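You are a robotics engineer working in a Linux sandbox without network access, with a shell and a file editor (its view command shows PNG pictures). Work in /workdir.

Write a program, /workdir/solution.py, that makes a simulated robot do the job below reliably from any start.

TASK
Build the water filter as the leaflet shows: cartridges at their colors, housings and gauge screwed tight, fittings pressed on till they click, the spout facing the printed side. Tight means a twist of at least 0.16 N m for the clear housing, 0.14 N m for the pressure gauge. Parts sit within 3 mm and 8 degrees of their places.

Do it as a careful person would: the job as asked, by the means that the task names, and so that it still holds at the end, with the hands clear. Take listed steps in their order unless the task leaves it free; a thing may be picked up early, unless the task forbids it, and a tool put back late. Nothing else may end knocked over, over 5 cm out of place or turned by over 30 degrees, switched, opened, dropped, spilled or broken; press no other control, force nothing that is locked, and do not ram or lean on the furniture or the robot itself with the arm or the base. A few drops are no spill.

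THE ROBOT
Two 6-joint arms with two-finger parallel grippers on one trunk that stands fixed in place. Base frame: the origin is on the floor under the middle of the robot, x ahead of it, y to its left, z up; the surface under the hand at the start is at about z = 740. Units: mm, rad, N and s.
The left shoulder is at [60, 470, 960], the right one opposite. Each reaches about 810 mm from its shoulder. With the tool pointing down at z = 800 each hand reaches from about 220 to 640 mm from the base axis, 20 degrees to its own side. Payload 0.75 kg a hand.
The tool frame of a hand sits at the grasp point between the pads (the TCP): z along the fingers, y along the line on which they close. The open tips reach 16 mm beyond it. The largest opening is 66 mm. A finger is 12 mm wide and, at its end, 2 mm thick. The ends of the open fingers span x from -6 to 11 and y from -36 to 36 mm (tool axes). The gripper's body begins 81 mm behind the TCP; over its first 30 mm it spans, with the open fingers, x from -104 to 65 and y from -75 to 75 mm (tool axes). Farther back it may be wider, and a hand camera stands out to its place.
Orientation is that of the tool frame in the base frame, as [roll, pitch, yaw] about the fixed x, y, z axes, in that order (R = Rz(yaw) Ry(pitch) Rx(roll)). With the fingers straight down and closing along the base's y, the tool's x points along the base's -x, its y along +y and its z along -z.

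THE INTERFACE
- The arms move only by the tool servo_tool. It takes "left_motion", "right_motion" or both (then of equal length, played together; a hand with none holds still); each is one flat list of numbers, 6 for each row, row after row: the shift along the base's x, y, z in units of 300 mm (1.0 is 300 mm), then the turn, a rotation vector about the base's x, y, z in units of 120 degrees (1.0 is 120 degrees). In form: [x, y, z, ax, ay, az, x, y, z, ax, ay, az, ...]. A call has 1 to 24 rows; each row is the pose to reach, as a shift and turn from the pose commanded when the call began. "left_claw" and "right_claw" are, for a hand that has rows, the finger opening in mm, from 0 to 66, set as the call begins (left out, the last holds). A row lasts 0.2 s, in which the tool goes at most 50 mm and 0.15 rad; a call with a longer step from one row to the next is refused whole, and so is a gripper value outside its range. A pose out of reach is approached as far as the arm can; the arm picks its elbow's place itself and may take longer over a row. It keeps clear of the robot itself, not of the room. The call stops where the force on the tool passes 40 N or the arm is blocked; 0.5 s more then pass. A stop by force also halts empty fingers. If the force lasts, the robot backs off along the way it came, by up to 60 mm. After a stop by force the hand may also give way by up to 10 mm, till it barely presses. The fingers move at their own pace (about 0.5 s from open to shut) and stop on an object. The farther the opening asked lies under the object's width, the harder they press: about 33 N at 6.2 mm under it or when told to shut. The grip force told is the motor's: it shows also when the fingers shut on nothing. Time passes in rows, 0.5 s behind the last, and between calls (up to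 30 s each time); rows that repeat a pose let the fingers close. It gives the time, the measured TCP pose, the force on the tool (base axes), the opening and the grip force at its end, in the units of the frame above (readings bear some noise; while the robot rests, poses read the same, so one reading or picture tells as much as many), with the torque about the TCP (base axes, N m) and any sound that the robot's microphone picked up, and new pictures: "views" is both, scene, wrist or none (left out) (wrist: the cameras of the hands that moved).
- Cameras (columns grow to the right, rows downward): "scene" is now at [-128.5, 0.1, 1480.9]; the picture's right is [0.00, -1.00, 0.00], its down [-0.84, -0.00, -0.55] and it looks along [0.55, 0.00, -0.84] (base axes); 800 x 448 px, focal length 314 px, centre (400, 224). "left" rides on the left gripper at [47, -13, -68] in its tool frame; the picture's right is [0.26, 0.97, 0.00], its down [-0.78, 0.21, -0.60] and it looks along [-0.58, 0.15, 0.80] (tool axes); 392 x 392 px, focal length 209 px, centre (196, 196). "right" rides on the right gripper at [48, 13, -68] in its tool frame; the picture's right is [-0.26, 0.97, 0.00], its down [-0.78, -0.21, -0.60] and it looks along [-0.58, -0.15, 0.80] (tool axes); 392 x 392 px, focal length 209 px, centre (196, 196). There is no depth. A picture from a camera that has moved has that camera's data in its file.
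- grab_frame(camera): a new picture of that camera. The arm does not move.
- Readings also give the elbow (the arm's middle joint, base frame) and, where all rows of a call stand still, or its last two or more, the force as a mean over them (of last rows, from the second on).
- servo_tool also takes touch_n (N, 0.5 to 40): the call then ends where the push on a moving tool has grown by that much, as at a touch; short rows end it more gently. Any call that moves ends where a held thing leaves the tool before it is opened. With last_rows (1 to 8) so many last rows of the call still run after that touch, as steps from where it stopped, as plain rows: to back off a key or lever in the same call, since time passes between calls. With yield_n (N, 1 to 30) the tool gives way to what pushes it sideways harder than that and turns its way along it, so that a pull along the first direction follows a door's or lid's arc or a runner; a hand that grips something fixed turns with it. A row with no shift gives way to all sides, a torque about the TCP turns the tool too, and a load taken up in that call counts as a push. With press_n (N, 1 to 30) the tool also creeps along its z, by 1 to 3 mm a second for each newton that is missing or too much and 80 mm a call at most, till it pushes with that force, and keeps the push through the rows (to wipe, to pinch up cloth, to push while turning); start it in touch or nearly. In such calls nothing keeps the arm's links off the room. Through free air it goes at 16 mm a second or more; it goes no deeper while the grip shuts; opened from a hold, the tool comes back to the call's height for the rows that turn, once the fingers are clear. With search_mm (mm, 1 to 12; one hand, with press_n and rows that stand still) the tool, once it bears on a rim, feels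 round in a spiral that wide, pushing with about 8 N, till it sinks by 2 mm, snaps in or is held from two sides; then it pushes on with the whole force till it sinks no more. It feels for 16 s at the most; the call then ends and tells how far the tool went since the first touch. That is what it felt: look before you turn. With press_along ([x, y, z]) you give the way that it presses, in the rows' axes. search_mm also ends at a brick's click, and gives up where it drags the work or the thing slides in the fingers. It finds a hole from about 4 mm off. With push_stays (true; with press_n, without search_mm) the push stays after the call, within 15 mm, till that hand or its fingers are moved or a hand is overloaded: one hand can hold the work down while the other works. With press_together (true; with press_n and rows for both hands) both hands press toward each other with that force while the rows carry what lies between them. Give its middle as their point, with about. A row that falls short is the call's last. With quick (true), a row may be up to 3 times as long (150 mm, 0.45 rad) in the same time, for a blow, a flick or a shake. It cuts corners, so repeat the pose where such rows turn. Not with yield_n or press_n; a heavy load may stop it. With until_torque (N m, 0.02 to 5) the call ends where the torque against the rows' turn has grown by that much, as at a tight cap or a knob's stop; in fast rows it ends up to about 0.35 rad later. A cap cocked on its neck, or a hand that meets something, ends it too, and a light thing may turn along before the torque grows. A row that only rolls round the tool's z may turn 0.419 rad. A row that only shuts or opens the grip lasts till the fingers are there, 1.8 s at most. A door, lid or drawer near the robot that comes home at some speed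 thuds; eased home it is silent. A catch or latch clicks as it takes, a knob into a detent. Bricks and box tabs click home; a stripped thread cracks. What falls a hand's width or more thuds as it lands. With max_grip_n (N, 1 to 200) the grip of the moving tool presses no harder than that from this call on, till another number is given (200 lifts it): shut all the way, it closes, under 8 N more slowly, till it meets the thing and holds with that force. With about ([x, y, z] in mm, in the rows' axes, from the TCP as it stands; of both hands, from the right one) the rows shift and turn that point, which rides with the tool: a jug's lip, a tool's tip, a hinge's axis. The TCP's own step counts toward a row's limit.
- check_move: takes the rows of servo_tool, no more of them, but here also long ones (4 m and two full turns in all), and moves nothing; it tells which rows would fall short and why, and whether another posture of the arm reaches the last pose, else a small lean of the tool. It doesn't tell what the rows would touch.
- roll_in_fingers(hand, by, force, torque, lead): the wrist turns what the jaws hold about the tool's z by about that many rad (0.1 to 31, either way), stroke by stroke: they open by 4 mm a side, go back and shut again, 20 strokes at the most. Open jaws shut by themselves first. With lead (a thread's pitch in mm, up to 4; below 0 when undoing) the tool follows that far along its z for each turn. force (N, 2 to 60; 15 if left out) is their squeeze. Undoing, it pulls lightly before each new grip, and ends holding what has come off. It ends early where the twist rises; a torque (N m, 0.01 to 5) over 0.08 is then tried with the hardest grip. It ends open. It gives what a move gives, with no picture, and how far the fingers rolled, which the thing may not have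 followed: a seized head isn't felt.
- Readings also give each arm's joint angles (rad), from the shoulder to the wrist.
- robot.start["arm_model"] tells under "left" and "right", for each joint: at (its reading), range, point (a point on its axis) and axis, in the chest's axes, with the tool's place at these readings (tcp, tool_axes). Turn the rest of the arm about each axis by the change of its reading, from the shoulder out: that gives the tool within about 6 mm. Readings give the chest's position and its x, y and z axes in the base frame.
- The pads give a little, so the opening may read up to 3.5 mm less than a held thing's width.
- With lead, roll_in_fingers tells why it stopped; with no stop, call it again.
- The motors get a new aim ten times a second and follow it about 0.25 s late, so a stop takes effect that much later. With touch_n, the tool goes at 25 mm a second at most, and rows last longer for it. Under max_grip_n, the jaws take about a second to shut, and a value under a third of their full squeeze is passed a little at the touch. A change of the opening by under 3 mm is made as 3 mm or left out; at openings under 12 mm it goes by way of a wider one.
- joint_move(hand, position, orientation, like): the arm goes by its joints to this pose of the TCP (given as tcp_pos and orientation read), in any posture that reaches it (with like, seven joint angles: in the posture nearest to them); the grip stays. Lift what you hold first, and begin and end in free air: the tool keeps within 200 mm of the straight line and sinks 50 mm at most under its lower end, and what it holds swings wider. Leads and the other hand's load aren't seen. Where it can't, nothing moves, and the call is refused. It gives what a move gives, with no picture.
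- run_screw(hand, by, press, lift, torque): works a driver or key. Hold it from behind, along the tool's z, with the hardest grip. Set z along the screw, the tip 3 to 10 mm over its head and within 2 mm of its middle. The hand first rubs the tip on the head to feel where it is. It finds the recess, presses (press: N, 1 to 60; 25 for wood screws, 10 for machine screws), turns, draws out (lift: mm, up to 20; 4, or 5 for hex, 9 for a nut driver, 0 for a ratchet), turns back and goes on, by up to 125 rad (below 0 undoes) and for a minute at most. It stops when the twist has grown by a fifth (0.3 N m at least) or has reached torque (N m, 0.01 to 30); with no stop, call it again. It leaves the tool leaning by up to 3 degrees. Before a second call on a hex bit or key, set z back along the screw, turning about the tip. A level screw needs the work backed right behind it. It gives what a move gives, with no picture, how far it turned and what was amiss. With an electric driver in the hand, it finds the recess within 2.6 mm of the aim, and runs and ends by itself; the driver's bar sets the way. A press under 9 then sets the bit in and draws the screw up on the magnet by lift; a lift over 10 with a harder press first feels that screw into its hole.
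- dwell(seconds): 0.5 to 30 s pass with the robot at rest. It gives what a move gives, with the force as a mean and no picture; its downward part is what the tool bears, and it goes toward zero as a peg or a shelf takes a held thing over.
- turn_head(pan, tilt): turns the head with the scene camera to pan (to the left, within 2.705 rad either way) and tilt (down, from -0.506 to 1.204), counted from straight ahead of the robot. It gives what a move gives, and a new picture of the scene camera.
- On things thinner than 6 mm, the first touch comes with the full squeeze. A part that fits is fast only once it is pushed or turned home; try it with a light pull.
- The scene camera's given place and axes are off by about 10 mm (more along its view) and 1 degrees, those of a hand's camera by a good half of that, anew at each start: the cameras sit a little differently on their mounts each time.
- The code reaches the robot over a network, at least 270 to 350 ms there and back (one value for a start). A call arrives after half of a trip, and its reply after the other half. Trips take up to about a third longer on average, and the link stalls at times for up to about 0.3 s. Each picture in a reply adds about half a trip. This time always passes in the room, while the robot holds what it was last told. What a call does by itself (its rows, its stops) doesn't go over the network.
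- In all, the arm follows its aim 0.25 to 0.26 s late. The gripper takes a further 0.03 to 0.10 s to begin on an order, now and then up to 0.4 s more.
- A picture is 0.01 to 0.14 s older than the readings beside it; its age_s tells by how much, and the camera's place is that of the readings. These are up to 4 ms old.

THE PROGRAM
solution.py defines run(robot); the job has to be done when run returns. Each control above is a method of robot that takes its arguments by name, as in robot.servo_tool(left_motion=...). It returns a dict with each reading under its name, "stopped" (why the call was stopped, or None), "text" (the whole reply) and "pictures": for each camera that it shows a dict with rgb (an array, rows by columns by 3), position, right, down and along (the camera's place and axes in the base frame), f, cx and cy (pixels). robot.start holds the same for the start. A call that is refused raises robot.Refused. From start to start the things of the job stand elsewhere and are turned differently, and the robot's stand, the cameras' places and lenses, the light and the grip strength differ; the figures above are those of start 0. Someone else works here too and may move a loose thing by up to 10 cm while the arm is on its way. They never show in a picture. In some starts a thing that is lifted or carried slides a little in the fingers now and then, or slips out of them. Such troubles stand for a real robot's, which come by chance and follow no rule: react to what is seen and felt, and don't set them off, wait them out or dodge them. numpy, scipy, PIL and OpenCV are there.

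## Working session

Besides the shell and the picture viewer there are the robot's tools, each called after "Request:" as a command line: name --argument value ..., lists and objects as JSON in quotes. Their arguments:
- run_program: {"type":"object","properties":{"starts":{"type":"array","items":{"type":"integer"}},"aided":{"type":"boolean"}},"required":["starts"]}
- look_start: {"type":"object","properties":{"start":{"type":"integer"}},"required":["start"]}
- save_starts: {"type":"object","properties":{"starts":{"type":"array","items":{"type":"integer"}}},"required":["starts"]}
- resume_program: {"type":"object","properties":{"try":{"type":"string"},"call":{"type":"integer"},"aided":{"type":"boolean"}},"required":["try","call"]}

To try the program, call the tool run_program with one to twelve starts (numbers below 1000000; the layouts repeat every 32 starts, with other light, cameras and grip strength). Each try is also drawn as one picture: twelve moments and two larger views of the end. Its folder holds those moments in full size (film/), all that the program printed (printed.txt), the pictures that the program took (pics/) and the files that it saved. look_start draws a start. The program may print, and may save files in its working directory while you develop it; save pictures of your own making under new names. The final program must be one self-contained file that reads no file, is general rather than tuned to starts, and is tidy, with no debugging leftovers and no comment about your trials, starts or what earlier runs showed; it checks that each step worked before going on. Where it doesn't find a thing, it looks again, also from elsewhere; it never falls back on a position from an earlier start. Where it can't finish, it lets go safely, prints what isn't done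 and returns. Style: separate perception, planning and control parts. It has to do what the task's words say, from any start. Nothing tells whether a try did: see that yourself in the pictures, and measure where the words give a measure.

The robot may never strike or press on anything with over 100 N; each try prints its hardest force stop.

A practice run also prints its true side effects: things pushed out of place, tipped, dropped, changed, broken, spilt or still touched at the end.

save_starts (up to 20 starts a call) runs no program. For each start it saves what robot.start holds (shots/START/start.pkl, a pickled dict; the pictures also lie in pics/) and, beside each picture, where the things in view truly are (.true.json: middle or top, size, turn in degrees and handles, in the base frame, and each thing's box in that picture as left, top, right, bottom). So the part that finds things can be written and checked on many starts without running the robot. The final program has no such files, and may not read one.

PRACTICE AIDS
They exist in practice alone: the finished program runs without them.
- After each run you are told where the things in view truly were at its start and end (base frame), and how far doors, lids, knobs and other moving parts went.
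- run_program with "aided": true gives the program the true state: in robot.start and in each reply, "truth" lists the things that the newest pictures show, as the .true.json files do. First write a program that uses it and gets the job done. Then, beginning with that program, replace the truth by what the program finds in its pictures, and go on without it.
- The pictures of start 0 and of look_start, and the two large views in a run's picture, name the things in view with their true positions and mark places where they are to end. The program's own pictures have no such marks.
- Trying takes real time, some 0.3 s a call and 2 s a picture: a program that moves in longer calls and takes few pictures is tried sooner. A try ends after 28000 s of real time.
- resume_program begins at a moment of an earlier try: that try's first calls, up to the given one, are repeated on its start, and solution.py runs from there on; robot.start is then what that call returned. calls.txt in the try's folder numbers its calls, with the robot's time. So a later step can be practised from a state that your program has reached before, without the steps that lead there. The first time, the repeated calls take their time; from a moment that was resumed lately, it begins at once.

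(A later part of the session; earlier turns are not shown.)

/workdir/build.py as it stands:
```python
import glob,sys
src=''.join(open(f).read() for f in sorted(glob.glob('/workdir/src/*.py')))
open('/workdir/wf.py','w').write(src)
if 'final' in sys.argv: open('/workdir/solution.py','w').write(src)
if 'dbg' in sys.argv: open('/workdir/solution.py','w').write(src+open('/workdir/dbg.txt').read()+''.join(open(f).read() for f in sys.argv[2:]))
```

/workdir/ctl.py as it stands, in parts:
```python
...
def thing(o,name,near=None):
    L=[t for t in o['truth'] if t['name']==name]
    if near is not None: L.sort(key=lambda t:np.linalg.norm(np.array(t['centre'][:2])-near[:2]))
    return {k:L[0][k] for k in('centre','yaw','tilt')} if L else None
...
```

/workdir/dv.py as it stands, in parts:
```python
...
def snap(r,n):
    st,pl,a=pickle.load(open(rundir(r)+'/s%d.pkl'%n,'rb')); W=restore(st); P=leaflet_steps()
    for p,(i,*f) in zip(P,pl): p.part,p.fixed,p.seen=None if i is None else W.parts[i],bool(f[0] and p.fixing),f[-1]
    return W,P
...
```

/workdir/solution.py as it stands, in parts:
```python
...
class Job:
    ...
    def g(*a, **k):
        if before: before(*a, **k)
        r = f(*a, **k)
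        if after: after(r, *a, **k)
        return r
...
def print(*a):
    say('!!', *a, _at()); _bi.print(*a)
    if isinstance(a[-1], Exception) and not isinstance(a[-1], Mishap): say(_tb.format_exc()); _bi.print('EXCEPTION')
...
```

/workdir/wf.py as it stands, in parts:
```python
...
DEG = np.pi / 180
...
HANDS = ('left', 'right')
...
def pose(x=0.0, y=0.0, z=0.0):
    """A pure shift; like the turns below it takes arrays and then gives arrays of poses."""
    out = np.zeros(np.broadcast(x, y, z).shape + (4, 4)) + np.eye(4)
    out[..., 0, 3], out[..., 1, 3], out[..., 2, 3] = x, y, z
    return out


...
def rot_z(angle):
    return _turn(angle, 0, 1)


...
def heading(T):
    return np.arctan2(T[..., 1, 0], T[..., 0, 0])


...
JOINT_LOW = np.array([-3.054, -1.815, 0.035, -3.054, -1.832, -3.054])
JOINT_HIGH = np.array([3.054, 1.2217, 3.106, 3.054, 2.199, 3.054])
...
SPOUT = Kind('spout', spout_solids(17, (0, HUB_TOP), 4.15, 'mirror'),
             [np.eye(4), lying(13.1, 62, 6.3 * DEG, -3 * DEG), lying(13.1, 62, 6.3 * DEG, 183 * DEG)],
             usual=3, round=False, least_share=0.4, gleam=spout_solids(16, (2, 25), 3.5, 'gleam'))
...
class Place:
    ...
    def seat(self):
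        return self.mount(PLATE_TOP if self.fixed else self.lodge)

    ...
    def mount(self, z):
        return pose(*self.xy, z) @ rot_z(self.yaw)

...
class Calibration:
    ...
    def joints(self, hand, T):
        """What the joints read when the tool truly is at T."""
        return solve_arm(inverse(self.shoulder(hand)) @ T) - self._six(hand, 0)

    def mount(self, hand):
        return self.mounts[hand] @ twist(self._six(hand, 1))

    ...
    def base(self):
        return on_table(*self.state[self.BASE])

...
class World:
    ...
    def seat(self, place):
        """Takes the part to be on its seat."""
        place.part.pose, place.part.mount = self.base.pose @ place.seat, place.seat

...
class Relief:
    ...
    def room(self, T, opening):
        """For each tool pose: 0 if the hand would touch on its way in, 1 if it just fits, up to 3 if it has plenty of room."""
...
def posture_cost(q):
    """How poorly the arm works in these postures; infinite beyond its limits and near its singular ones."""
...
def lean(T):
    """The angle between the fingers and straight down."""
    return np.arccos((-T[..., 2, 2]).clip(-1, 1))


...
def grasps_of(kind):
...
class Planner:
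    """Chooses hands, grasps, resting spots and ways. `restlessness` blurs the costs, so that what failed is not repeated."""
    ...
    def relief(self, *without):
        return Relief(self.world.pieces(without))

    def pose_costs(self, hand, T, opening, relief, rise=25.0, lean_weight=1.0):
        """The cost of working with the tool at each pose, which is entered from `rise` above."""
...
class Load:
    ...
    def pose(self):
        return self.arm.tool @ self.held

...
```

Request:
run_program --starts '[82,34]' --aided true

```text
start 82: the program ran to its end; ended at 936 s after 403 calls; force stops 0; side effects: none; picture: runs/040_start82/film.png
truly, at the start (base frame, mm): filter base middle [403.0, 4.0, 775.0], turned -123.0 degrees; rubber seal middle [206.0, 203.0, 744.0], turned -3.0 degrees; white cartridge middle [338.0, 284.0, 785.0], turned 60.0 degrees; blue centering cap middle [214.0, -25.0, 748.0], turned 171.0 degrees; rubber seal middle [257.0, 261.0, 744.0], turned 36.0 degrees; black cartridge middle [632.0, 289.0, 785.0], turned -89.0 degrees; blue centering cap middle [425.0, 334.0, 748.0], turned -12.0 degrees; rubber seal middle [239.0, 341.0, 744.0], turned 107.0 degrees; orange cartridge middle [456.0, 213.0, 785.0], turned -163.0 degrees; blue centering cap middle [319.0, 410.0, 748.0], turned -113.0 degrees; inlet elbow middle [217.0, -197.0, 749.0], turned 145.0 degrees; red port cap middle [242.0, -323.0, 749.0], turned 11.0 degrees; green flow knob middle [387.0, -233.0, 751.0], turned -61.0 degrees; pressure gauge middle [316.0, -249.0, 756.0], turned -32.0 degrees; clear housing middle [534.0, -264.0, 768.0], turned -90.0 degrees; clear housing middle [460.0, -316.0, 805.0], turned -87.0 degrees
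truly, at the end (base frame, mm): filter base middle [337.0, 50.0, 775.0], turned -93.0 degrees; white cartridge middle [338.0, 284.0, 785.0], turned 60.0 degrees; blue centering cap middle [214.0, -25.0, 748.0], turned 171.0 degrees; rubber seal middle [257.0, 261.0, 744.0], turned 36.0 degrees; black cartridge middle [632.0, 289.0, 785.0], turned -89.0 degrees; blue centering cap middle [425.0, 334.0, 748.0], turned -12.0 degrees; rubber seal middle [239.0, 341.0, 744.0], turned 107.0 degrees; orange cartridge middle [456.0, 213.0, 785.0], turned -163.0 degrees; blue centering cap middle [319.0, 410.0, 748.0], turned -113.0 degrees; inlet elbow middle [299.0, 185.0, 781.0], turned -91.0 degrees; red port cap middle [187.0, -338.0, 749.0], turned 10.0 degrees; green flow knob middle [387.0, -233.0, 751.0], turned -61.0 degrees; pressure gauge middle [316.0, -249.0, 756.0], turned -32.0 degrees; clear housing middle [534.0, -264.0, 768.0], turned -90.0 degrees; clear housing middle [460.0, -316.0, 805.0], turned -87.0 degrees; clear housing middle [567.0, -433.0, 768.0], turned 49.0 degrees
Mishap: the inlet elbow is not where it was
Mishap: the inlet elbow is not where it was
Mishap: the red port cap is not where it was
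Mishap: no hand can take the red port cap
Mishap: no hand can take the red port cap
Mishap: no hand can take the red port cap
Mishap: no hand can take the red port cap
Mishap: no hand can take the red port cap
Mishap: no hand can take the red port cap
Mishap: no hand can take the red port cap
Mishap: no hand can take the red port cap
Mishap: no hand can take the red port cap
Not done, or not surely: red port cap, green flow knob, pressure gauge, rubber seal of stage 1, rubber seal of stage 2, rubber seal of stage 3, white cartridge of stage 1, black cartridge of stage 2, orange cartridge of stage 3, blue cap of stage 1, blue cap of stage 2, blue cap of stage 3, clear housing of stage 1, clear housing of stage 2, clear housing of stage 3, spout

start 34: the program ran to its end; ended at 3207 s after 1699 calls; force stops 1, the hardest at 40 N; side effects: none; picture: runs/040_start34/film.png
truly, at the start (base frame, mm): filter base middle [483.0, 32.0, 775.0], turned -11.0 degrees; rubber seal middle [337.0, 189.0, 744.0], turned 138.0 degrees; white cartridge middle [437.0, 535.0, 785.0], turned 54.0 degrees; blue centering cap middle [479.0, 275.0, 748.0], turned 50.0 degrees; rubber seal middle [399.0, 189.0, 744.0], turned 178.0 degrees; black cartridge middle [661.0, 556.0, 785.0], turned -9.0 degrees; blue centering cap middle [363.0, 299.0, 748.0], turned 68.0 degrees; rubber seal middle [547.0, 668.0, 744.0], turned 33.0 degrees; orange cartridge middle [619.0, 349.0, 785.0], turned 136.0 degrees; blue centering cap middle [323.0, 569.0, 748.0], turned -141.0 degrees; inlet elbow middle [459.0, 207.0, 749.0], turned -16.0 degrees; red port cap middle [292.0, -270.0, 749.0], turned -154.0 degrees; green flow knob middle [323.0, -192.0, 751.0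], turned -170.0 degrees; pressure gauge middle [435.0, -111.0, 756.0], turned -16.0 degrees; clear housing middle [706.0, -150.0, 768.0], turned 137.0 degrees; clear housing middle [545.0, -154.0, 768.0], turned -75.0 degrees
truly, at the end (base frame, mm): filter base middle [411.0, 40.0, 775.0], turned 50.0 degrees; white cartridge middle [333.0, -10.0, 834.0], turned -33.0 degrees; black cartridge middle [390.0, 59.0, 834.0], turned 86.0 degrees; orange cartridge middle [446.0, 126.0, 834.0], turned 117.0 degrees; inlet elbow middle [359.0, -90.0, 781.0], turned 49.0 degrees; red port cap middle [444.0, 12.0, 776.0], turned 61.0 degrees; green flow knob middle [484.0, 59.0, 777.0], turned 55.0 degrees; pressure gauge middle [404.0, -36.0, 782.0], turned -27.0 degrees; clear housing middle [446.0, 126.0, 832.0], turned -139.0 degrees; clear housing middle [333.0, -9.0, 832.0], turned -92.0 degrees; clear housing middle [389.0, 58.0, 832.0], turned -155.0 degrees; chrome spout middle [538.0, 96.0, 834.0], turned 51.0 degrees
Mishap: the fingers missed the rubber seal
Mishap: stopped in row 7 (left hand): the held thing left the tool; the commanded pose is now the measured one
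Mishap: stopped in row 8 (right hand): the held thing left the tool; the commanded pose is now the measured one
Mishap: no hand reaches the spout
Mishap: no hand reaches the spout
Mishap: no hand reaches the spout
Mishap: no hand reaches the spout
Mishap: no hand reaches the spout
Mishap: no hand reaches the spout
Mishap: no hand reaches the spout
Mishap: no hand reaches the spout
Mishap: no hand reaches the spout
Mishap: no hand reaches the spout
Not done, or not surely: spout
```

```bash
cd /workdir; grep -n "" runs/040_start82/t.txt | sed -n '20,95p' | cut -c1-190; echo; grep -n "" runs/040_start34/t.txt | tail -62 | head -44 | cut -c1-190
```

```text
20:    refine p20 red port cap r25 ok share 0.94 n17 [ 243.7 -324.6] rest 0 est-true [-2.8  0.   0.5] tilt 0/0
21:    refine p20 spout r25 ok share 0.75 n61 [ 391.4 -462.2] rest 1 notruth
22:    refine p21 rubber seal r25 ok share 0.82 n27 [244.3 339.3] rest 0 est-true [ 0.9 -0.   0.5] tilt 0/0
23:    discover p22 [('rubber seal', None)]
24:    discover p23 [('rubber seal', None)]
25:    discover p24 [('rubber seal', None)]
26:    discover p25 [('rubber seal', [211.0, 202.0])]
27:    refine p26 rubber seal r25 ok share 0.83 n35 [210.3 200.5] rest 0 est-true [-0.2 -0.8  0.5] tilt 0/0
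28:  drag right [407.3   2.2] [342.8  48.4] turn 30 lean 20 [81 p26 199s]
29:    base p27 share 0.96 n462 moved [-0.3 -0.1 -0.1] est-true [ 4.4 -1.5] 0.1
30:    glide left -1.9 [ 0.4  2.2  1.9  0.4 -0.5 -0.1] F -0.7 [95 p27 219s]
31:    gripped w 47.5 err [-0.  -0.2  0.1  0.2 -0.  -0.1] q [53. 47. 73. -6. 41. 12.] [98 p27 222s]
32:    dragged [-0.2 -1.2  0.   0.   0.   0.5] [121 p27 252s]
33:    base p28 share 0.99 n250 moved [ 0.3 -0.5 -0.8] est-true [ 4.1 -1.6] -0.2
34:STEP inlet elbow    [125 p28 264s]
35:    base p29 share 0.99 n250 moved [ 0. -0.  0.] est-true [ 4.1 -1.6] -0.1
36:    refine p30 inlet elbow r2 ok share 0.97 n90 [ 213.7 -192.9] rest 2 est-true [-7.7  5.5  1.6] tilt 91/90 Tyaw -122
37:    refine p30 pressure gauge r2 ok share 0.83 n80 [ 319.6 -250.8] rest 0 est-true [-0.8 -0.3  0.2] tilt 0/0
38:  pick inlet elbow right cost 9.2 grasp 29 w 29.7 lean 29>29 to [ 310.9 -590.1] rest 2 [128 p30 286s]
39:    refine p31 inlet elbow r5 ok share 0.95 n95 [ 213.6 -192.9] rest 2 est-true [-7.9  5.5  1.6] tilt 91/90 Tyaw -122
40:    glide left -0.5 [ 0.4  0.7  0.5 -0.1  0.2 -0.3] F 0.0 [134 p31 294s]
41:    gripped w 33.3 err [ 0.   0.4  0.7 -0.2 -0.   0.3] q [ 45.  30. 119.  33.  51.  32.] [136 p31 296s]
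42:    held p32 inlet elbow FAIL 
43:    glide left 4.1 [-0.9  0.9 -4.1  0.1  0.2 -0. ] F 12.5 [144 p32 310s]
44:STEP inlet elbow    [147 p32 313s]
45:    base p33 share 0.99 n250 moved [ 0. -0. -0.] est-true [ 4.1 -1.6] -0.1
46:    refine p34 inlet elbow r5 ok share 0.74 n65 [ 323.8 -586.8] rest 2 est-true [-4.7  6.7  1.6] tilt 91/90 Tyaw -176
47:  pick inlet elbow right cost 5.3 grasp 185 w 38.4 lean 50>40 to [490.  60.] rest 0 [152 p34 327s]
48:    refine p35 inlet elbow r5 FAIL share 0.48 n41 [ 323.8 -586.8] rest 2 est-true [-4.7  6.7  1.6] tilt 91/90 Tyaw -176
49:!! Mishap: the inlet elbow is not where it was [154 p35 331s]
50:STEP inlet elbow    [160 p35 338s]
51:    base p36 share 0.99 n250 moved [ 0. -0.  0.] est-true [ 4.1 -1.7] -0.1
52:    refine p37 inlet elbow r25 ok share 1.00 n29 [ 326.  -586.4] rest 2 est-true [-2.5  7.1  1.6] tilt 91/90 Tyaw -176
53:    refine p38 inlet elbow r2 ok share 0.86 n77 [ 323.7 -585.5] rest 2 est-true [-4.8  8.   1.6] tilt 91/90 Tyaw -176
54:  pick inlet elbow right cost 7.1 grasp 185 w 38.4 lean 50>40 to [490.  60.] rest 0 [165 p38 353s]
55:    refine p39 inlet elbow r5 FAIL share 0.47 n41 [ 323.7 -585.5] rest 2 est-true [-4.8  8.   1.6] tilt 91/90 Tyaw -176
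56:!! Mishap: the inlet elbow is not where it was [167 p39 356s]
57:STEP inlet elbow    [173 p39 363s]
58:    base p40 share 0.99 n250 moved [-0. -0.  0.] est-true [ 4.  -1.7] -0.1
59:    refine p41 inlet elbow r25 ok share 1.00 n29 [ 326.5 -586.2] rest 2 est-true [-2.   7.3  1.6] tilt 91/90 Tyaw -176
60:    refine p42 inlet elbow r2 ok share 0.95 n91 [ 325.8 -585.8] rest 2 est-true [-2.7  7.6  1.6] tilt 91/90 Tyaw -176
61:  pick inlet elbow right cost 9.1 grasp 73 w 38.4 lean 30>60 to [490.  60.] rest 0 [178 p42 381s]
62:    refine p43 inlet elbow r5 ok share 0.91 n93 [ 325.8 -585.9] rest 2 est-true [-2.7  7.6  1.6] tilt 91/90 Tyaw -176
63:    glide left 0.1 [ 1.5  0.3 -0.1  0.1  0.2 -0. ] F 0.1 [185 p43 390s]
64:    gripped w 37.1 err [0.3 0.2 0.2 0.1 0.2 0.1] q [-18.  35. 109. -10.  65. -14.] [187 p43 392s]
65:    held p44 inlet elbow FAIL 
66:    glide left 1.1 [-0.3 -0.5 -1.1 -0.1  0.2  0.2] F 3.1 [212 p44 428s]
67:STEP inlet elbow    [215 p44 432s]
68:    base p45 share 0.99 n250 moved [ 0. -0.  0.] est-true [ 4.  -1.7] -0.1
69:    refine p46 inlet elbow r5 ok share 1.00 n70 [490.1  59.4] rest 0 est-true [-8.3 -0.1 -0.1] tilt 0/0 Tyaw -88
70:  pick inlet elbow left cost 2.1 grasp 128 w 21.2 lean 10>10 to [303.9 174.6] rest None [222 p46 449s]
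71:    refine p47 inlet elbow r5 ok share 0.99 n93 [490.1  58.4] rest 0 est-true [-8.3 -1.2 -0.1] tilt 0/0 Tyaw -88
72:    glide left -0.8 [-0.7 -0.6  0.8 -0.1 -0.1 -0. ] F 0.2 [228 p47 457s]
73:    gripped w 19.3 err [ 0.3  2.1 -0.5 -0.2  0.2 -0.3] q [-47.  59.  50.  10.  67. 133.] [232 p47 461s]
74:    base p48 share 0.94 n169 moved [-0.7  0.2  0.1] est-true [ 4.2 -1. ] -0.1
75:    held p48 inlet elbow share 0.98 n95 [ 0.4  0.  -0.  -0.5  0.3  1.8] est-true [ 0.5 -9.4 -0.2] tilt 0/1 Tyaw 3
76:    enter left 2.8 [-1.5  0.6  1.2  0.   0.2 -0.2] F 9.2 q [-54.  27. 103.  10.  61.  38.] [255 p48 492s]
77:    base p49 share 0.94 n170 moved [ 0.4 -0.5 -0.1] est-true [ 3.8 -1.4] -0.1
78:    held p49 inlet elbow share 0.96 n93 [-0.  -0.1  0.1 -0.2  0.1  0.3] est-true [ 0.  -9.2 -0.7] tilt 1/0 Tyaw 2
79:    enter left -0.4 [-0.2 -0.7  4.4 -0.4 -0.2  0.1] F -0.2 q [-54.  28. 103.  10.  61.  38.] [277 p49 520s]
80:    glide left 0.5 [-0.2 -0.1 -0.5 -0.1 -0.1  0.1] F 2.3 [281 p49 526s]
81:    base p50 share 0.93 n164 moved [-0.4  0.4  0.1] est-true [ 4.2 -1. ] -0.1
82:    held p50 inlet elbow share 0.96 n92 [-0.  -0.  -0.  -0.2  0.1  0.1] est-true [ 0.6 -9.1 -0.8] tilt 1/0 Tyaw 1
83:      heard snap
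84:    press True dz -0.9 F 22.8 ft [0.5, 2.1, 23.5] [287 p50 536s]
85:STEP inlet elbow part   [290 p50 541s]
86:    base p51 share 0.98 n441 moved [ 0.3 -0.3 -0.1] est-true [ 3.9 -1.3] -0.2
87:    measure p51 inlet elbow ok share 0.89 n85 [ 0.2 -0.1  0.2 -0.6  0.2  1.9] est-true [ 0.9 -8.5  0.1] tilt 0/1 Tyaw 2
88:    sits True [291 p51 542s]
89:STEP red port cap    [291 p51 542s]
90:    base p52 share 0.99 n241 moved [0.2 0.3 0. ] est-true [ 4.1 -1.5] -0.2
91:    refine p53 red port cap r2 ok share 0.78 n39 [ 244.5 -325.2] rest 0 est-true [-1.4 -0.8  0.5] tilt 0/0
92:  pick red port cap right cost 0.9 grasp 20 w 20.04826894736544 lean 10>10 to [297.2  50.9] rest None [297 p53 556s]
93:    refine p54 red port cap r5 FAIL share 0.00 n0 [ 244.5 -325.2] rest 0 est-true [53.6 14.2  0.5] tilt 0/0
94:!! Mishap: the red port cap is not where it was [299 p54 559s]
95:STEP red port cap    [305 p54 568s]

497:    refine p191 spout r5 ok share 0.80 n227 [ 506.7 -361.6] rest 0 est-true [12.5  4.1 -0.5] tilt 0/0 Tyaw -118
498:    glide left 0.5 [-1.3 -0.8 -0.5 -0.4  0.3 -0.2] F -0.1 [1595 p191 4364s]
499:    gripped w 33.4 err [0.9 0.1 1.7 0.2 0.3 0.1] q [ 35.  52.  86. -56.  73. 135.] [1597 p191 4367s]
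500:    held p192 spout share 0.78 n188 [ 0.   0.4 -0.   0.3  0.3 -0.1] est-true [ 5.9 12.   0.6] tilt 96/96 Tyaw 55
501:    glide left -0.3 [-1.  -0.2  0.3  0.1  0.   0.3] F 1.7 [1606 p192 4389s]
502:STEP spout    [1609 p192 4393s]
503:    base p193 share 0.89 n74 moved [-0.1  0.  -0. ] est-true [-1. -4.] -0.7
504:    refine p194 spout r5 ok share 0.72 n103 [ 479.7 -390.9] rest 2 est-true [ 8.9 10.8  0.6] tilt 96/96 Tyaw 79
505:    refine p194 spout r2 ok share 0.71 n101 [ 479.7 -391. ] rest 2 est-true [ 8.9 10.7  0.6] tilt 96/96 Tyaw 79
506:  pick spout right cost 32.6 grasp 73 w 34 lean 22>22 to [299.3 119.3] rest 2 [1614 p194 4409s]
507:    refine p195 spout r5 ok share 0.59 n89 [ 479.3 -391. ] rest 2 est-true [ 8.5 10.7  0.6] tilt 96/96 Tyaw 79
508:    glide left 0.5 [ 1.1  0.6 -0.5  0.1 -0.1 -0. ] F 0.2 [1619 p195 4416s]
509:    gripped w 32.8 err [ 2.2  1.1  0.7  0.3 -0.4 -0.1] q [ 27.  33. 106. -30.  48.  83.] [1623 p195 4420s]
510:    held p196 spout share 0.84 n145 [ 0.9  2.  -1.6  0.3 -0.7 -0.3] est-true [-14.9   4.    1.4] tilt 97/96 Tyaw -162
511:    glide left 1.8 [ 0.6 -0.5 -1.8  0.  -0.  -0.1] F 3.9 [1631 p196 4443s]
512:STEP spout    [1634 p196 4448s]
513:    base p197 share 0.93 n78 moved [-0. -0. -0.] est-true [-1. -4.] -0.7
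514:    refine p198 spout r5 ok share 0.64 n200 [309.5 179.9] rest 2 est-true [-16.    2.9   0.6] tilt 96/96 Tyaw -160
515:  pick spout left cost 28.1 grasp 83 w 34 lean 41>55 to [475. 420.] rest 0 [1640 p198 4467s]
516:    refine p199 spout r5 ok share 0.62 n179 [309.4 179. ] rest 2 est-true [-16.2   2.1   0.6] tilt 96/96 Tyaw -160
517:    glide left -1.7 [ 0.2 -0.3  1.7 -0.4 -0.1  0. ] F -1.4 [1648 p199 4476s]
518:    gripped w 33.4 err [-0.5  0.3 -0.7  0.3  0.2  0.6] q [-36.  32. 122. -78.  40. -47.] [1652 p199 4480s]
519:    held p200 spout share 0.75 n193 [ 0.   1.   1.1  0.3 -1.3  0.7] est-true [21.  -7.5  1. ] tilt 1/1 Tyaw -160
520:    glide left 3.2 [-0.8 -0.4 -3.2 -0.1 -0.1 -0.1] F 6.6 [1660 p200 4504s]
521:STEP spout    [1663 p200 4508s]
522:    base p201 share 0.90 n75 moved [ 0.  0. -0.] est-true [-1. -4.] -0.7
523:    refine p202 spout r5 ok share 0.79 n151 [476.1 421.7] rest 0 est-true [20.9 -5.6 -0.5] tilt 0/0 Tyaw -160
524:  pick spout left cost 6.8 grasp 35 w 34 lean 45>45 to [524.3 101.3] rest None [1669 p202 4523s]
525:    refine p203 spout r5 ok share 0.77 n267 [475.7 421.7] rest 0 est-true [20.5 -5.7 -0.5] tilt 0/0 Tyaw -160
526:    glide left 0.5 [-0.2 -0.1 -0.5  0.1  0.   0.2] F -0.1 [1674 p203 4530s]
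527:    gripped w 32.8 err [-0.7 -0.4 -0.2  0.1  0.2  0.2] q [ -26.   44.   95.   49.   70. -140.] [1675 p203 4532s]
528:    base p204 share 0.87 n186 moved [-0.5 -0.1  0.1] est-true [-1.2 -4.4] -0.6
529:    held p204 spout share 0.64 n178 [-0.   0.4  0.7  0.2 -0.2 -0.1] est-true [-12.5   8.8   0.3] tilt 0/0 Tyaw 0
530:    enter left -1.3 [ 0.4  0.3  5.3 -0.2 -0.1  0. ] F 1.2 q [-25.  65.  43. -43.  80. 102.] [1685 p204 4568s]
531:    glide left -0.5 [ 0.1 -0.1  0.5  0.  -0.3  0. ] F -2.1 [1687 p204 4582s]
532:    base p205 share 0.80 n115 moved [ 0.2  0.6 -0.2] est-true [-1.5 -3.9] -0.8
533:    held p205 spout share 0.63 n172 [ 0.1  0.2 -0.2 -0.1 -0.1 -0.1] est-true [-12.4   9.3  -0.1] tilt 0/0 Tyaw 0
534:STEP spout part   [1691 p205 4615s]
535:    base p206 share 0.98 n224 moved [ 0.5 -0.5  0.1] est-true [-0.8 -3.8] -0.7
536:    measure p206 spout ok share 0.64 n88 [ 0.1  0.3 -0.7 -0.8  0.1 -4.5] est-true [-11.7  10.1  -1.2] tilt 0/1 Tyaw 1
537:    sits True [1694 p206 4627s]
538:STEP spout part seen  [1694 p206 4627s]
539:!! Mishap: no hand reaches the spout [1694 p206 4627s]
540:STEP spout part seen  [1699 p206 4637s]
```

View /workdir/runs/040_start82/film.png

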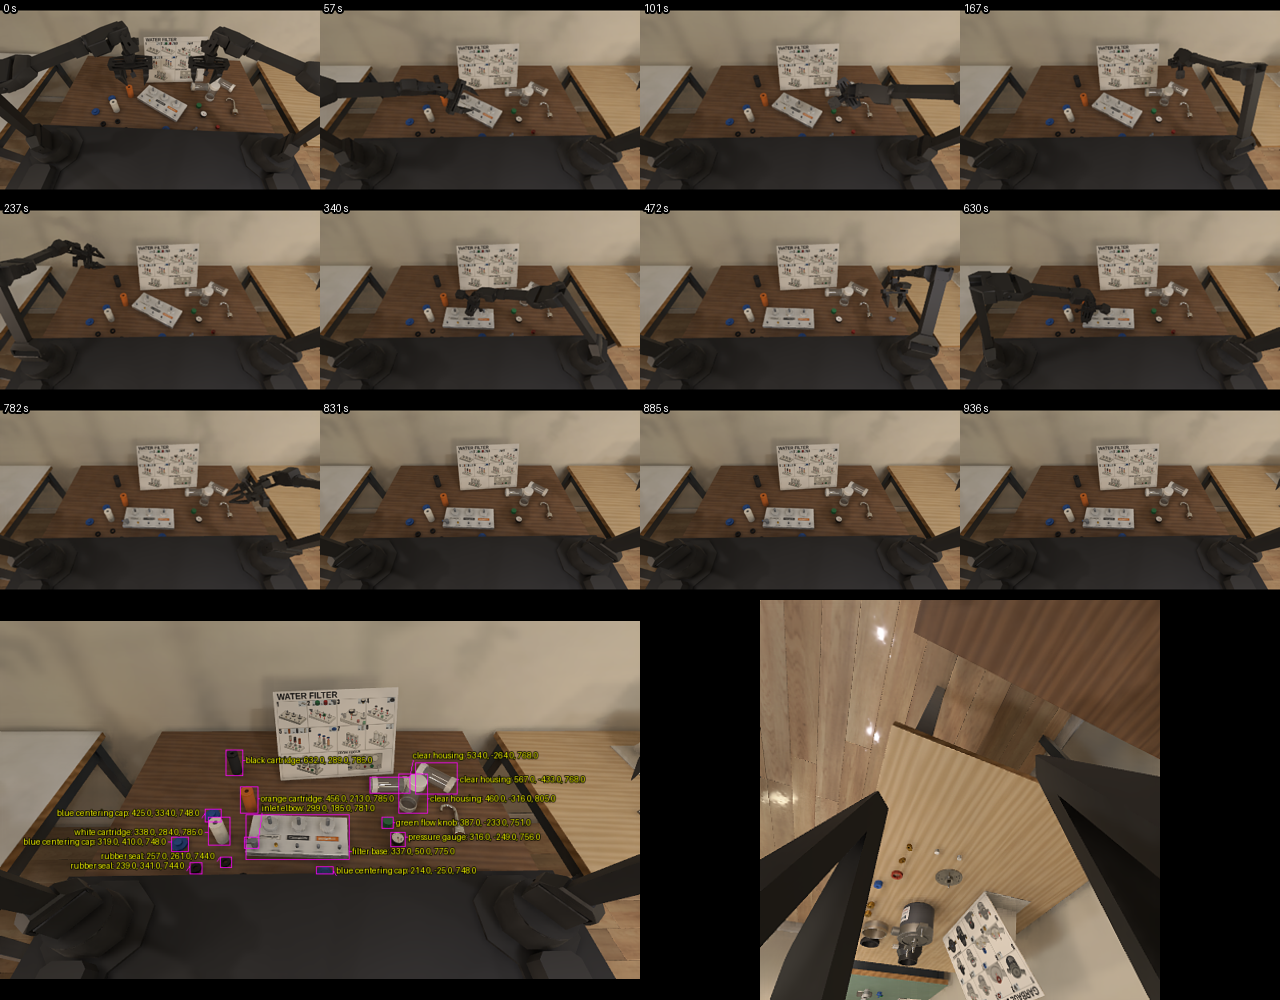

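```bash
cd /workdir && cat > t73.py <<'E'
from dv import *
for n in (1669,1663,1694):
    try: W,P=snap('040_start34',n)
    except Exception as e: print(n,e); continue
    pl=Planner(W); place=P[-1]; thing=[t for t in W.parts if t.kind is SPOUT][0]
    grasps=[g for g in grasps_of(SPOUT) if g.final]
    R=pl.relief(thing)
    for name,M in (('release',place.mount(place.release)),('seat',place.seat))+((('now',thing.mount),('now2',place.seat@rot_z(-place.turn_left))) if thing.mount is not None else ()):
        T=W.base.pose@M@np.array([g.tool for g in grasps])
        for h in HANDS:
            c=pl.pose_costs(h,T,grasps[0].opening,R)
            print(n,name,h,[(k,round(c[k],1)) for k in np.flatnonzero(np.isfinite(c))],'room',np.flatnonzero(R.room(T,grasps[0].opening)),'reach',np.flatnonzero(np.isfinite(posture_cost(W.calibration.joints(h,T)))))
    if place.part: print(place.turn_left/DEG)
print([(k,round(lean(g.tool)/DEG),round(heading(g.tool)/DEG)) for k,g in enumerate(grasps)])
E
python3 t73.py; grep -n "!!\|STEP spout\|pick spout" runs/040_start34/t.txt | cut -c1-170 | head -30
```

```text
1669 [Errno 2] No such file or directory: '/workdir/runs/040_start34/s1669.pkl'
1663 release left [(np.int64(6), np.float64(2.7)), (np.int64(7), np.float64(2.1))] room [0 1 2 3 4 5 6 7 8] reach [ 6  7  9 10 11 12 13 14 16 21 22 23 24 25 26 27 28 29]
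1663 release right [] room [0 1 2 3 4 5 6 7 8] reach [29 31 34]
1663 seat left [(np.int64(6), np.float64(2.7)), (np.int64(7), np.float64(2.2))] room [0 1 2 3 4 5 6 7 8] reach [ 6  7  9 10 11 12 13 14 16 21 22 23 24 25 26 27 28 29]
1663 seat right [] room [0 1 2 3 4 5 6 7 8] reach [29 31 34]
1694 release left [(np.int64(6), np.float64(2.7)), (np.int64(7), np.float64(2.1))] room [0 1 2 3 4 5 6 7 8] reach [ 6  7  9 10 11 12 13 14 16 21 22 23 24 25 26 27 28 29]
1694 release right [] room [0 1 2 3 4 5 6 7 8] reach [29 31 34]
1694 seat left [(np.int64(6), np.float64(2.7)), (np.int64(7), np.float64(2.2))] room [0 1 2 3 4 5 6 7 8] reach [ 6  7  9 10 11 12 13 14 16 21 22 23 24 25 26 27 28 29]
1694 seat right [] room [0 1 2 3 4 5 6 7 8] reach [29 31 34]
1694 now left [] room [0 1 2 3 4 5 6 7 8] reach [ 9 10 11 12 13 14 15 16 21 22 23 24 25 26 27 28 29]
1694 now right [] room [0 1 2 3 4 5 6 7 8] reach [31 34]
1694 now2 left [] room [0 1 2 3 4 5 6 7 8] reach [ 9 10 11 12 13 14 15 16 21 22 23 24 25 26 27 28 29]
1694 now2 right [] room [0 1 2 3 4 5 6 7 8] reach [31 34]
4.518697010823747
[(0, 45, 75), (1, 50, 75), (2, 55, 75), (3, 45, 90), (4, 50, 90), (5, 55, 90), (6, 45, 105), (7, 50, 105), (8, 55, 105), (9, 45, 120), (10, 50, 120), (11, 45, 135), (12, 50, 135), (13, 45, 150), (14, 50, 150), (15, 45, 165), (16, 50, 165), (17, 45, 180), (18, 50, 180), (19, 45, -165), (20, 50, -165), (21, 45, -150), (22, 50, -150), (23, 45, -135), (24, 50, -135), (25, 45, -120), (26, 50, -120), (27, 45, -105), (28, 50, -105), (29, 55, -105), (30, 45, -90), (31, 50, -90), (32, 55, -90), (33, 45, -75), (34, 50, -75), (35, 55, -75)]
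167:!! Mishap: the fingers missed the rubber seal [571 p68 969s]
245:!! Mishap: stopped in row 7 (left hand): the held thing left the tool; the commanded pose is now the measured one [742 p96 1252s]
352:!! Mishap: stopped in row 8 (right hand): the held thing left the tool; the commanded pose is now the measured one [967 p135 1656s]
484:STEP spout    [1553 p184 4278s]
487:  pick spout right cost 58.8 grasp 23 w 34 lean 41>55 to [ 505. -360.] rest 0 [1558 p186 4296s]
493:STEP spout    [1580 p188 4334s]
496:  pick spout right cost 37.8 grasp 83 w 34 lean 55>41 to [ 427.8 -350.4] rest 2 [1586 p190 4352s]
502:STEP spout    [1609 p192 4393s]
506:  pick spout right cost 32.6 grasp 73 w 34 lean 22>22 to [299.3 119.3] rest 2 [1614 p194 4409s]
512:STEP spout    [1634 p196 4448s]
515:  pick spout left cost 28.1 grasp 83 w 34 lean 41>55 to [475. 420.] rest 0 [1640 p198 4467s]
521:STEP spout    [1663 p200 4508s]
524:  pick spout left cost 6.8 grasp 35 w 34 lean 45>45 to [524.3 101.3] rest None [1669 p202 4523s]
534:STEP spout part   [1691 p205 4615s]
538:STEP spout part seen  [1694 p206 4627s]
539:!! Mishap: no hand reaches the spout [1694 p206 4627s]
540:STEP spout part seen  [1699 p206 4637s]
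541:!! Mishap: no hand reaches the spout [1699 p206 4637s]
542:STEP spout part seen  [1699 p206 4637s]
543:!! Mishap: no hand reaches the spout [1699 p206 4637s]
544:STEP spout part seen  [1699 p206 4637s]
545:!! Mishap: no hand reaches the spout [1699 p206 4637s]
546:STEP spout part seen  [1699 p206 4637s]
547:!! Mishap: no hand reaches the spout [1699 p206 4637s]
548:STEP spout part seen  [1699 p206 4637s]
549:!! Mishap: no hand reaches the spout [1699 p206 4637s]
550:STEP spout part seen  [1699 p206 4637s]
551:!! Mishap: no hand reaches the spout [1699 p206 4638s]
552:STEP spout part seen  [1699 p206 4638s]
553:!! Mishap: no hand reaches the spout [1699 p206 4638s]
```

```bash
cd /workdir && cat >> t73.py <<'E'
print(JOINT_LOW/DEG,JOINT_HIGH/DEG)
for d in (-10,-5,0,5,10,15):
    T=W.base.pose@place.seat@rot_z(d*DEG)@np.array([grasps[6].tool,grasps[7].tool])
    print(d,W.calibration.joints('left',T)/DEG,R.room(T,56),pl.pose_costs('left',T,56,R))
E
python3 t73.py | tail -13; grep -n "^STEP\|tighten" runs/040_start34/t.txt | awk 'NR>25' | cut -c1-110 | head -50; sed -n 160,170p runs/040_start34/t.txt | cut -c1-170;  sed -n 238,246p runs/040_start34/t.txt | cut -c1-170; sed -n 345,353p runs/040_start34/t.txt | cut -c1-170; cat sim.py
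```

```text
[-174.98 -103.99    2.01 -174.98 -104.97 -174.98] [174.98  70.   177.96 174.98 125.99 174.98]
-10 [[-24.95    nan    nan    nan    nan    nan]
 [-23.79    nan    nan    nan    nan    nan]] [3 3] [inf inf]
-5 [[-24.77  70.55  33.02 -41.64  86.98 102.34]
 [-23.56  72.98  30.7  -46.27  89.04 103.57]] [3 3] [inf inf]
0 [[-24.69  65.55  43.25 -43.09  79.96 102.78]
 [-23.44  67.26  42.43 -47.88  81.61 105.24]] [1 3] [2.67 2.16]
5 [[-24.71  61.77  51.01 -44.81  73.82 102.5 ]
 [-23.44  63.14  50.95 -49.91  75.26 105.89]] [0 1] [ inf 2.62]
10 [[-24.85  58.61  57.5  -46.73  68.1  101.92]
 [-23.56  59.76  57.98 -52.26  69.4  106.19]] [0 0] [inf inf]
15 [[-25.12  55.88  63.16 -48.84  62.65 101.18]
 [-23.82  56.86  64.07 -54.92  63.84 106.36]] [0 0] [inf inf]
259:STEP black cartridge of stage 2    [776 p102 1306s]
272:STEP black cartridge of stage 2 part   [809 p107 1362s]
276:STEP orange cartridge of stage 3    [810 p108 1363s]
289:STEP orange cartridge of stage 3 part   [847 p113 1420s]
293:STEP blue cap of stage 1    [848 p114 1421s]
306:STEP blue cap of stage 1 part   [877 p119 1472s]
310:STEP blue cap of stage 2    [878 p120 1473s]
323:STEP blue cap of stage 2 part   [911 p125 1538s]
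327:STEP blue cap of stage 3    [912 p126 1540s]
340:STEP blue cap of stage 3 part   [949 p131 1618s]
344:STEP clear housing of stage 1    [950 p132 1620s]
353:STEP clear housing of stage 1    [972 p135 1664s]
365:STEP clear housing of stage 1    [1001 p141 1735s]
378:STEP clear housing of stage 1 part   [1065 p146 1928s]
382:STEP clear housing of stage 1 part seen  [1066 p147 1930s]
385:    tighten True tw 0.39 M 0.54 turn 10.5 total 2.97 [1156 p148 2439s]
387:STEP clear housing of stage 1 part  fixed [1159 p148 2448s]
391:STEP clear housing of stage 2    [1160 p149 2449s]
400:STEP clear housing of stage 2    [1182 p153 2506s]
412:STEP clear housing of stage 2    [1217 p159 2591s]
425:STEP clear housing of stage 2 part   [1267 p164 2779s]
429:STEP clear housing of stage 2 part seen  [1268 p165 2781s]
432:    tighten True tw 0.41 M 0.56 turn 14.2 total 2.96 [1341 p166 3304s]
433:STEP clear housing of stage 2 part  fixed [1343 p166 3309s]
437:STEP clear housing of stage 3    [1344 p167 3311s]
446:STEP clear housing of stage 3    [1373 p171 3371s]
456:STEP clear housing of stage 3    [1403 p175 3442s]
469:STEP clear housing of stage 3 part   [1467 p180 3694s]
476:STEP clear housing of stage 3 part seen  [1470 p182 3724s]
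479:    tighten True tw 0.41 M 0.62 turn 11.1 total 2.97 [1550 p183 4271s]
480:STEP clear housing of stage 3 part  fixed [1552 p183 4277s]
484:STEP spout    [1553 p184 4278s]
493:STEP spout    [1580 p188 4334s]
502:STEP spout    [1609 p192 4393s]
512:STEP spout    [1634 p196 4448s]
521:STEP spout    [1663 p200 4508s]
534:STEP spout part   [1691 p205 4615s]
538:STEP spout part seen  [1694 p206 4627s]
540:STEP spout part seen  [1699 p206 4637s]
542:STEP spout part seen  [1699 p206 4637s]
544:STEP spout part seen  [1699 p206 4637s]
546:STEP spout part seen  [1699 p206 4637s]
548:STEP spout part seen  [1699 p206 4637s]
550:STEP spout part seen  [1699 p206 4637s]
552:STEP spout part seen  [1699 p206 4638s]
554:STEP spout part seen  [1699 p206 4638s]
556:STEP spout part seen  [1699 p206 4638s]
STEP rubber seal of stage 1    [555 p65 944s]
    base p66 share 0.99 n151 moved [-0.  0.  0.] est-true [-1.4 -3.6] -0.5
    refine p67 rubber seal r2 ok share 0.45 n42 [552.9 664.7] rest 0 est-true [7.3 0.3 0.5] tilt 0/0
  pick rubber seal left cost 0.0 grasp 7 w 30 lean 0>0 to [331.2 -12.3] rest None [561 p67 956s]
    refine p68 rubber seal r5 ok share 0.44 n42 [553.1 665. ] rest 0 est-true [7.4 0.6 0.5] tilt 0/0
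    glide left 1.5 [-0.1 -0.5 -1.5 -0.1  0.1 -0.1] F 9.2 [570 p68 964s]
    gripped w 40.8 err [ 0.8 -2.9 -1.5 -0.6  0.2 -0. ] q [21. 51. 68.  4. 63.  4.] [571 p68 969s]
!! Mishap: the fingers missed the rubber seal [571 p68 969s]
STEP rubber seal of stage 1    [576 p68 975s]
    base p69 share 0.99 n152 moved [ 0. -0.  0.] est-true [-1.3 -3.6] -0.5
    refine p70 rubber seal r25 ok share 0.77 n33 [551.6 668.2] rest 0 est-true [ 6.9 -0.1  0.5] tilt 0/0
    base p94 share 0.94 n118 moved [ 0.   0.4 -0. ] est-true [-1.  -3.8] -0.6
    refine p95 black cartridge r2 ok share 0.86 n106 [666.4 550.1] rest 0 est-true [ 6.1 -1.8  0. ] tilt 0/0
  pick black cartridge left cost 0.4 grasp 20 w 39.69557251578357 lean 10>10 to [388.7  54.4] rest None [731 p95 1239s]
    refine p96 black cartridge r5 ok share 0.84 n112 [666.3 550.2] rest 0 est-true [ 6.  -1.7  0. ] tilt 0/0
    glide left -1.0 [-1.2 -0.6  1.  -0.   0.1  0. ] F -1.6 [736 p96 1245s]
    gripped w 38.4 err [-2.7 -1.6 -9.3 -0.2  0.6 -0.1] q [ 7. 57. 41.  2. 73.  6.] [740 p96 1248s]
      STOP stopped in row 7 (left hand): the held thing left the tool; the commanded pose is now the 
!! Mishap: stopped in row 7 (left hand): the held thing left the tool; the commanded pose is now the measured one [742 p96 1252s]
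STEP black cartridge of stage 2    [747 p96 1256s]
    base p133 share 0.92 n86 moved [-0.2 -0.5 -0. ] est-true [-1.  -3.7] -0.6
    refine p134 clear housing r1 ok share 0.88 n172 [ 541.3 -158.9] rest 1 est-true [-2.5 -1.7  0.8] tilt 90/90
  pick clear housing right cost 4.9 grasp 63 w 56.5 lean 40>50 to [ 325. -435.] rest 0 [956 p134 1640s]
    refine p135 clear housing r5 ok share 0.87 n202 [ 541.8 -158.2] rest 1 est-true [-1.9 -1.   0.8] tilt 90/90
    glide left -1.2 [ 0.2 -0.2  1.2 -0.1  0.   0.2] F -0.7 [964 p135 1650s]
    gripped w 55.6 err [ 0.7 -0.2  2.  -0.1  0.   0.2] q [  21.   57.   62.   45.   64. -108.] [965 p135 1652s]
      STOP stopped in row 8 (right hand): the held thing left the tool; the commanded pose is now the
!! Mishap: stopped in row 8 (right hand): the held thing left the tool; the commanded pose is now the measured one [967 p135 1656s]
STEP clear housing of stage 1    [972 p135 1664s]
from dv import *
import json
from types import SimpleNamespace as NS
LAY=pickle.load(open('layouts.pkl','rb'))
def fill(W,s):
    if s==13: [t for t in W.parts if t.kind is SPOUT][0].pose=None
    T=[t for f in glob.glob(f'runs/03*_start{s}/p00*.pkl') for t in pickle.load(open(f,'rb'))[0].get('truth',[])]
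    if s==13: T=[t for l in data(13)[2:] for t in l['o']['truth']]
    for th in W.missing():
        for t in truths({'truth':T},th.kind):
            if all(o.pose is None or length(o.spot[:2,3]-t['centre'][:2])>25 for o in W.parts):
                th.rest=int(th.kind.usual>1); th.pose=on_table(*t['centre'][:2],t['yaw']*DEG)@th.kind.rests[th.rest]; th.doubt=3; break
class Sim(Job):
    def __init__(s,W):
        s.world=W; s.planner=Planner(W); s.places=leaflet_steps(); s.link=NS(clicked=False); s.log=[]; s.n=0
        s.arms={h:NS(hand=h,q=PARKED[h],width=66) for h in HANDS}
        for a in s.arms.values(): a.follow=lambda way,claw=None,a=a: setattr(a,'q',way[-1])
    def posture(s,h,T):
        q=s.world.calibration.joints(h,T)
        if not ((q>JOINT_LOW)&(q<JOINT_HIGH)).all(): raise Mishap('reach')
        return q
    def survey(s): return True
    def take_stock(s): s.recover()
    def recover(s):
        for a in s.arms.values():
            try: s.park(a)
            except Mishap: s.log.append('NOPARK'); a.q=PARKED[a.hand]
    def park(s,a):
        if not s.is_parked(a): s.travel(a,PARKED[a.hand])
    def scout(s,t,m):
        q=s.planner.lookout(m.hand,t.pose@m.turn@m.grasp.tool,t)
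        if q is None: s.log.append('nolook:'+t.kind.name)
        else: s.travel(s.use(m.hand),q,66)
    def pick(s,t,m):
        a=s.use(m.hand); T=t.pose@m.turn@m.grasp.tool
        s.travel(a,s.posture(m.hand,raised(backed(T,HOVER),4)),m.grasp.opening); a.q=s.posture(m.hand,T); a.width=m.grasp.width; s.n+=1
        s.log.append('%s:%s%.0f>%s'%(t.kind.name.split()[-1][:4],m.hand[0],m.cost,m.rest)); return Load(a,t,m.grasp,inverse(m.grasp.tool))
    def put_down(s,l,T,rest):
        a=l.arm; s.travel(a,s.posture(a.hand,raised(l.tool_for(T),20)),load=l); l.thing.pose,l.thing.rest=T,rest
        sp=l.thing.spot; l.thing.pose=on_table(*sp[:2,3],heading(sp))@l.thing.kind.rests[rest]; a.q=s.posture(a.hand,backed(l.tool_for(T),HOVER)); a.width=l.grasp.opening
    def insert(s,l,p,turn):
        a=l.arm; s.travel(a,s.posture(a.hand,raised(l.tool_for(s.opening_of(p)@turn),15)),load=l)
        p.part,l.thing.mount=l.thing,p.seat; s.world.move_base(0,0); a.width=l.grasp.opening
        a.q=s.posture(a.hand,backed(l.tool_for(s.world.base.pose@p.mount(p.release)@turn),HOVER))
    def get_rid_of(s,l): pass
    def drag(s,way,h,g): s.world.move_base(0,0,way[-1]); s.log.append('drag')
    def verify(s,p):
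        p.seen=True
        if len(s.planner.outlooks(carry(p.part.pose,p.kind.middle),200,35*DEG,2))<2: s.log.append('NOVIEW')
    def press_with_fingertips(s,p):
        tools,op=pushes_of(p.kind); p.fixed=True
        if s.planner.best_way(p.part.pose@tools[:,None],op,s.planner.relief(p.part),lean_weight=3.0) is None: s.log.append('NOPUSH')
    def true_up(s,p):
        G=[g for g in grasps_of(SPOUT) if g.final]; p.fixed=True
        ways=s.world.base.pose@p.seat@rot_z(np.array([-.05,0.05]))@np.array([[g.tool] for g in G])
        f=s.planner.best_way(ways,56,s.planner.relief(p.part))
        s.log.append('NOTRUE' if f is None else 'q2=%.0f'%(s.posture(f[0],ways[f[1],0])[1]/DEG))
    def screw(s,p):
        h,op=SCREW_GRIPS[p.kind]; f=s.planner.screwing(carry(s.world.base.pose,(*p.xy,h)),op,s.planner.relief(p.part))
        if f is None: raise Mishap('no screw')
        p.fixed=True; p.part.mount=p.seat; s.world.move_base(0,0); s.log.append('s%d'%((f[2]-f[1])/DEG))
def world(n):
    W=restore(pickle.loads(pickle.dumps(LAY[n]))); fill(W,n); return W
if __name__=='__main__':
    for n in map(int,sys.argv[1:]):
        t0=time.time(); W=world(n); print('==',n,[t.kind.name for t in W.missing()]); j=Sim(W); j.run(); print('  ',j.n,' '.join(j.log),'%.0fs'%(time.time()-t0),flush=True)
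```

```bash
cd /workdir && awk '$1>=734 && $1<=743' runs/040_start34/c.txt | cut -c1-200; sed -n 246,258p runs/040_start34/t.txt | cut -c1-170; cat runs/03[89]*/t.txt runs/040*/t.txt | grep gripped | sed 's/.*err \[//; s/\].*q \[/ /; s/\].*//' | awk '{e=sqrt($1*$1+$2*$2+$3*$3); if(e>4)print}' | head -30; cat runs/03[89]*/t.txt runs/040*/t.txt | grep -c gripped
```

```text
734 l 7.316 57.036 41.238 1.697 72.671 6.358 7.362 57.9 41.077 1.686 73.675 6.459 -18.0 -3.4 1.9 -0.02 0.31 0.0 55.6
735 l 7.172 57.302 41.635 1.772 72.118 6.243 7.35 58.071 41.176 1.775 73.109 6.402 -9.8 -0.7 2.9 -0.01 0.3 0.03 55.6
736 l 7.116 57.302 41.9 1.772 72.007 6.162 7.324 58.127 41.624 1.764 72.436 6.357 9.7 2.5 3.3 0.01 0.26 -0.05 55.6
737 l 7.086 55.691 41.9 1.772 72.789 6.124 7.267 58.062 42.441 1.772 72.664 6.319 26.2 3.6 -2.5 -0.05 0.13 -0.01 55.6
738 l 7.086 55.134 41.228 1.772 72.914 6.103 7.127 57.757 42.743 1.988 72.362 6.159 -3.3 0.5 -5.9 -0.06 -0.31 -0.05 55.6
739 l 7.403 54.795 40.783 1.703 72.914 6.103 7.178 57.464 42.199 1.99 72.681 6.098 4.4 1.0 -5.9 -0.05 0.29 -0.03 55.6
740 l 7.403 54.795 40.783 1.703 72.914 6.103 7.371 57.423 41.067 1.881 73.167 6.269 11.9 0.8 -3.2 -0.13 0.23 -0.02 38.4
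743 l 7.38 50.692 29.061 1.754 90.492 6.297 7.35 52.439 29.304 1.792 90.571 6.195 -14.1 -2.1 -4.9 0.12 -0.25 0.02 0.0
STEP black cartridge of stage 2    [747 p96 1256s]
    base p97 share 0.95 n120 moved [ 0.   0.1 -0. ] est-true [-1.1 -3.7] -0.6
    discover p97 [('black cartridge', [686.0, 494.0])]
    refine p99 black cartridge r25 ok share 0.69 n56 [687.5 493.2] rest 1 est-true [ 4.2 -1.8 -0.2] tilt 90/90
    askew p99 black cartridge share 0.76 n115 [687.4 492.5 761.2] est-true [ 4.1 -2.4  1.2] tilt 90/89
    identify black cartridge True 1 [752 p99 1266s]
    refine p100 black cartridge r2 ok share 0.60 n92 [688.5 491.4] rest 1 est-true [ 5.2 -3.5 -0.2] tilt 90/90
  pick black cartridge left cost 6.5 grasp 11 w 39.69557251578357 lean 33>60 to [355. 435.] rest 0 [754 p100 1272s]
    refine p101 black cartridge r5 ok share 0.79 n106 [689.2 491.9] rest 1 est-true [ 5.9 -3.  -0.2] tilt 90/90
    glide left 0.3 [-2.   1.  -0.3  0.1  0.   0.2] F -0.2 [762 p101 1283s]
    gripped w 38.6 err [ 1.6 -0.3  1.1  0.2 -0.5  0.2] q [ 13.  59.  57. -33.  55. 105.] [766 p101 1286s]
    held p102 black cartridge share 0.74 n109 [ 1.5  1.2  0.4  0.6 -0.2  0.2] est-true [2.8 0.9 0.8] tilt 179/1
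    glide left 2.9 [-1.3 -0.4 -2.9  0.2  0.1 -0.2] F 5.9 [773 p102 1302s]
-1.5  2.8 -3.4  0.4  0.1  0.1 -62.  47.  74.  -1.  60.  -4.
-2.2  3.  -1.8  0.6  0.6 -0.1 -33.  35. 100.  15.  43. -86.
-2.8 -2.9 -1.5 -0.4  0.4 -0.3  54.  32.  98.   9.  47. -52.
-1.9  2.9 -3.8  0.   0.   0.1 -22.  55.  48.   3.  57.  -5.
 0.2 -5.  -0.2 -0.2 -0.1 -0.  -0. 63. 44.  1. 64.  4.
-2.3 -1.5 -3.9 -0.   0.5  0.1 42. 64. 41.  3. 57. -2.
 1.3 -6.3 -1.4 -0.4  0.2 -0.  22. 52. 67.  4. 63.  5.
-2.7 -1.6 -9.3 -0.2  0.6 -0.1  7. 57. 41.  2. 73.  6.
424
```

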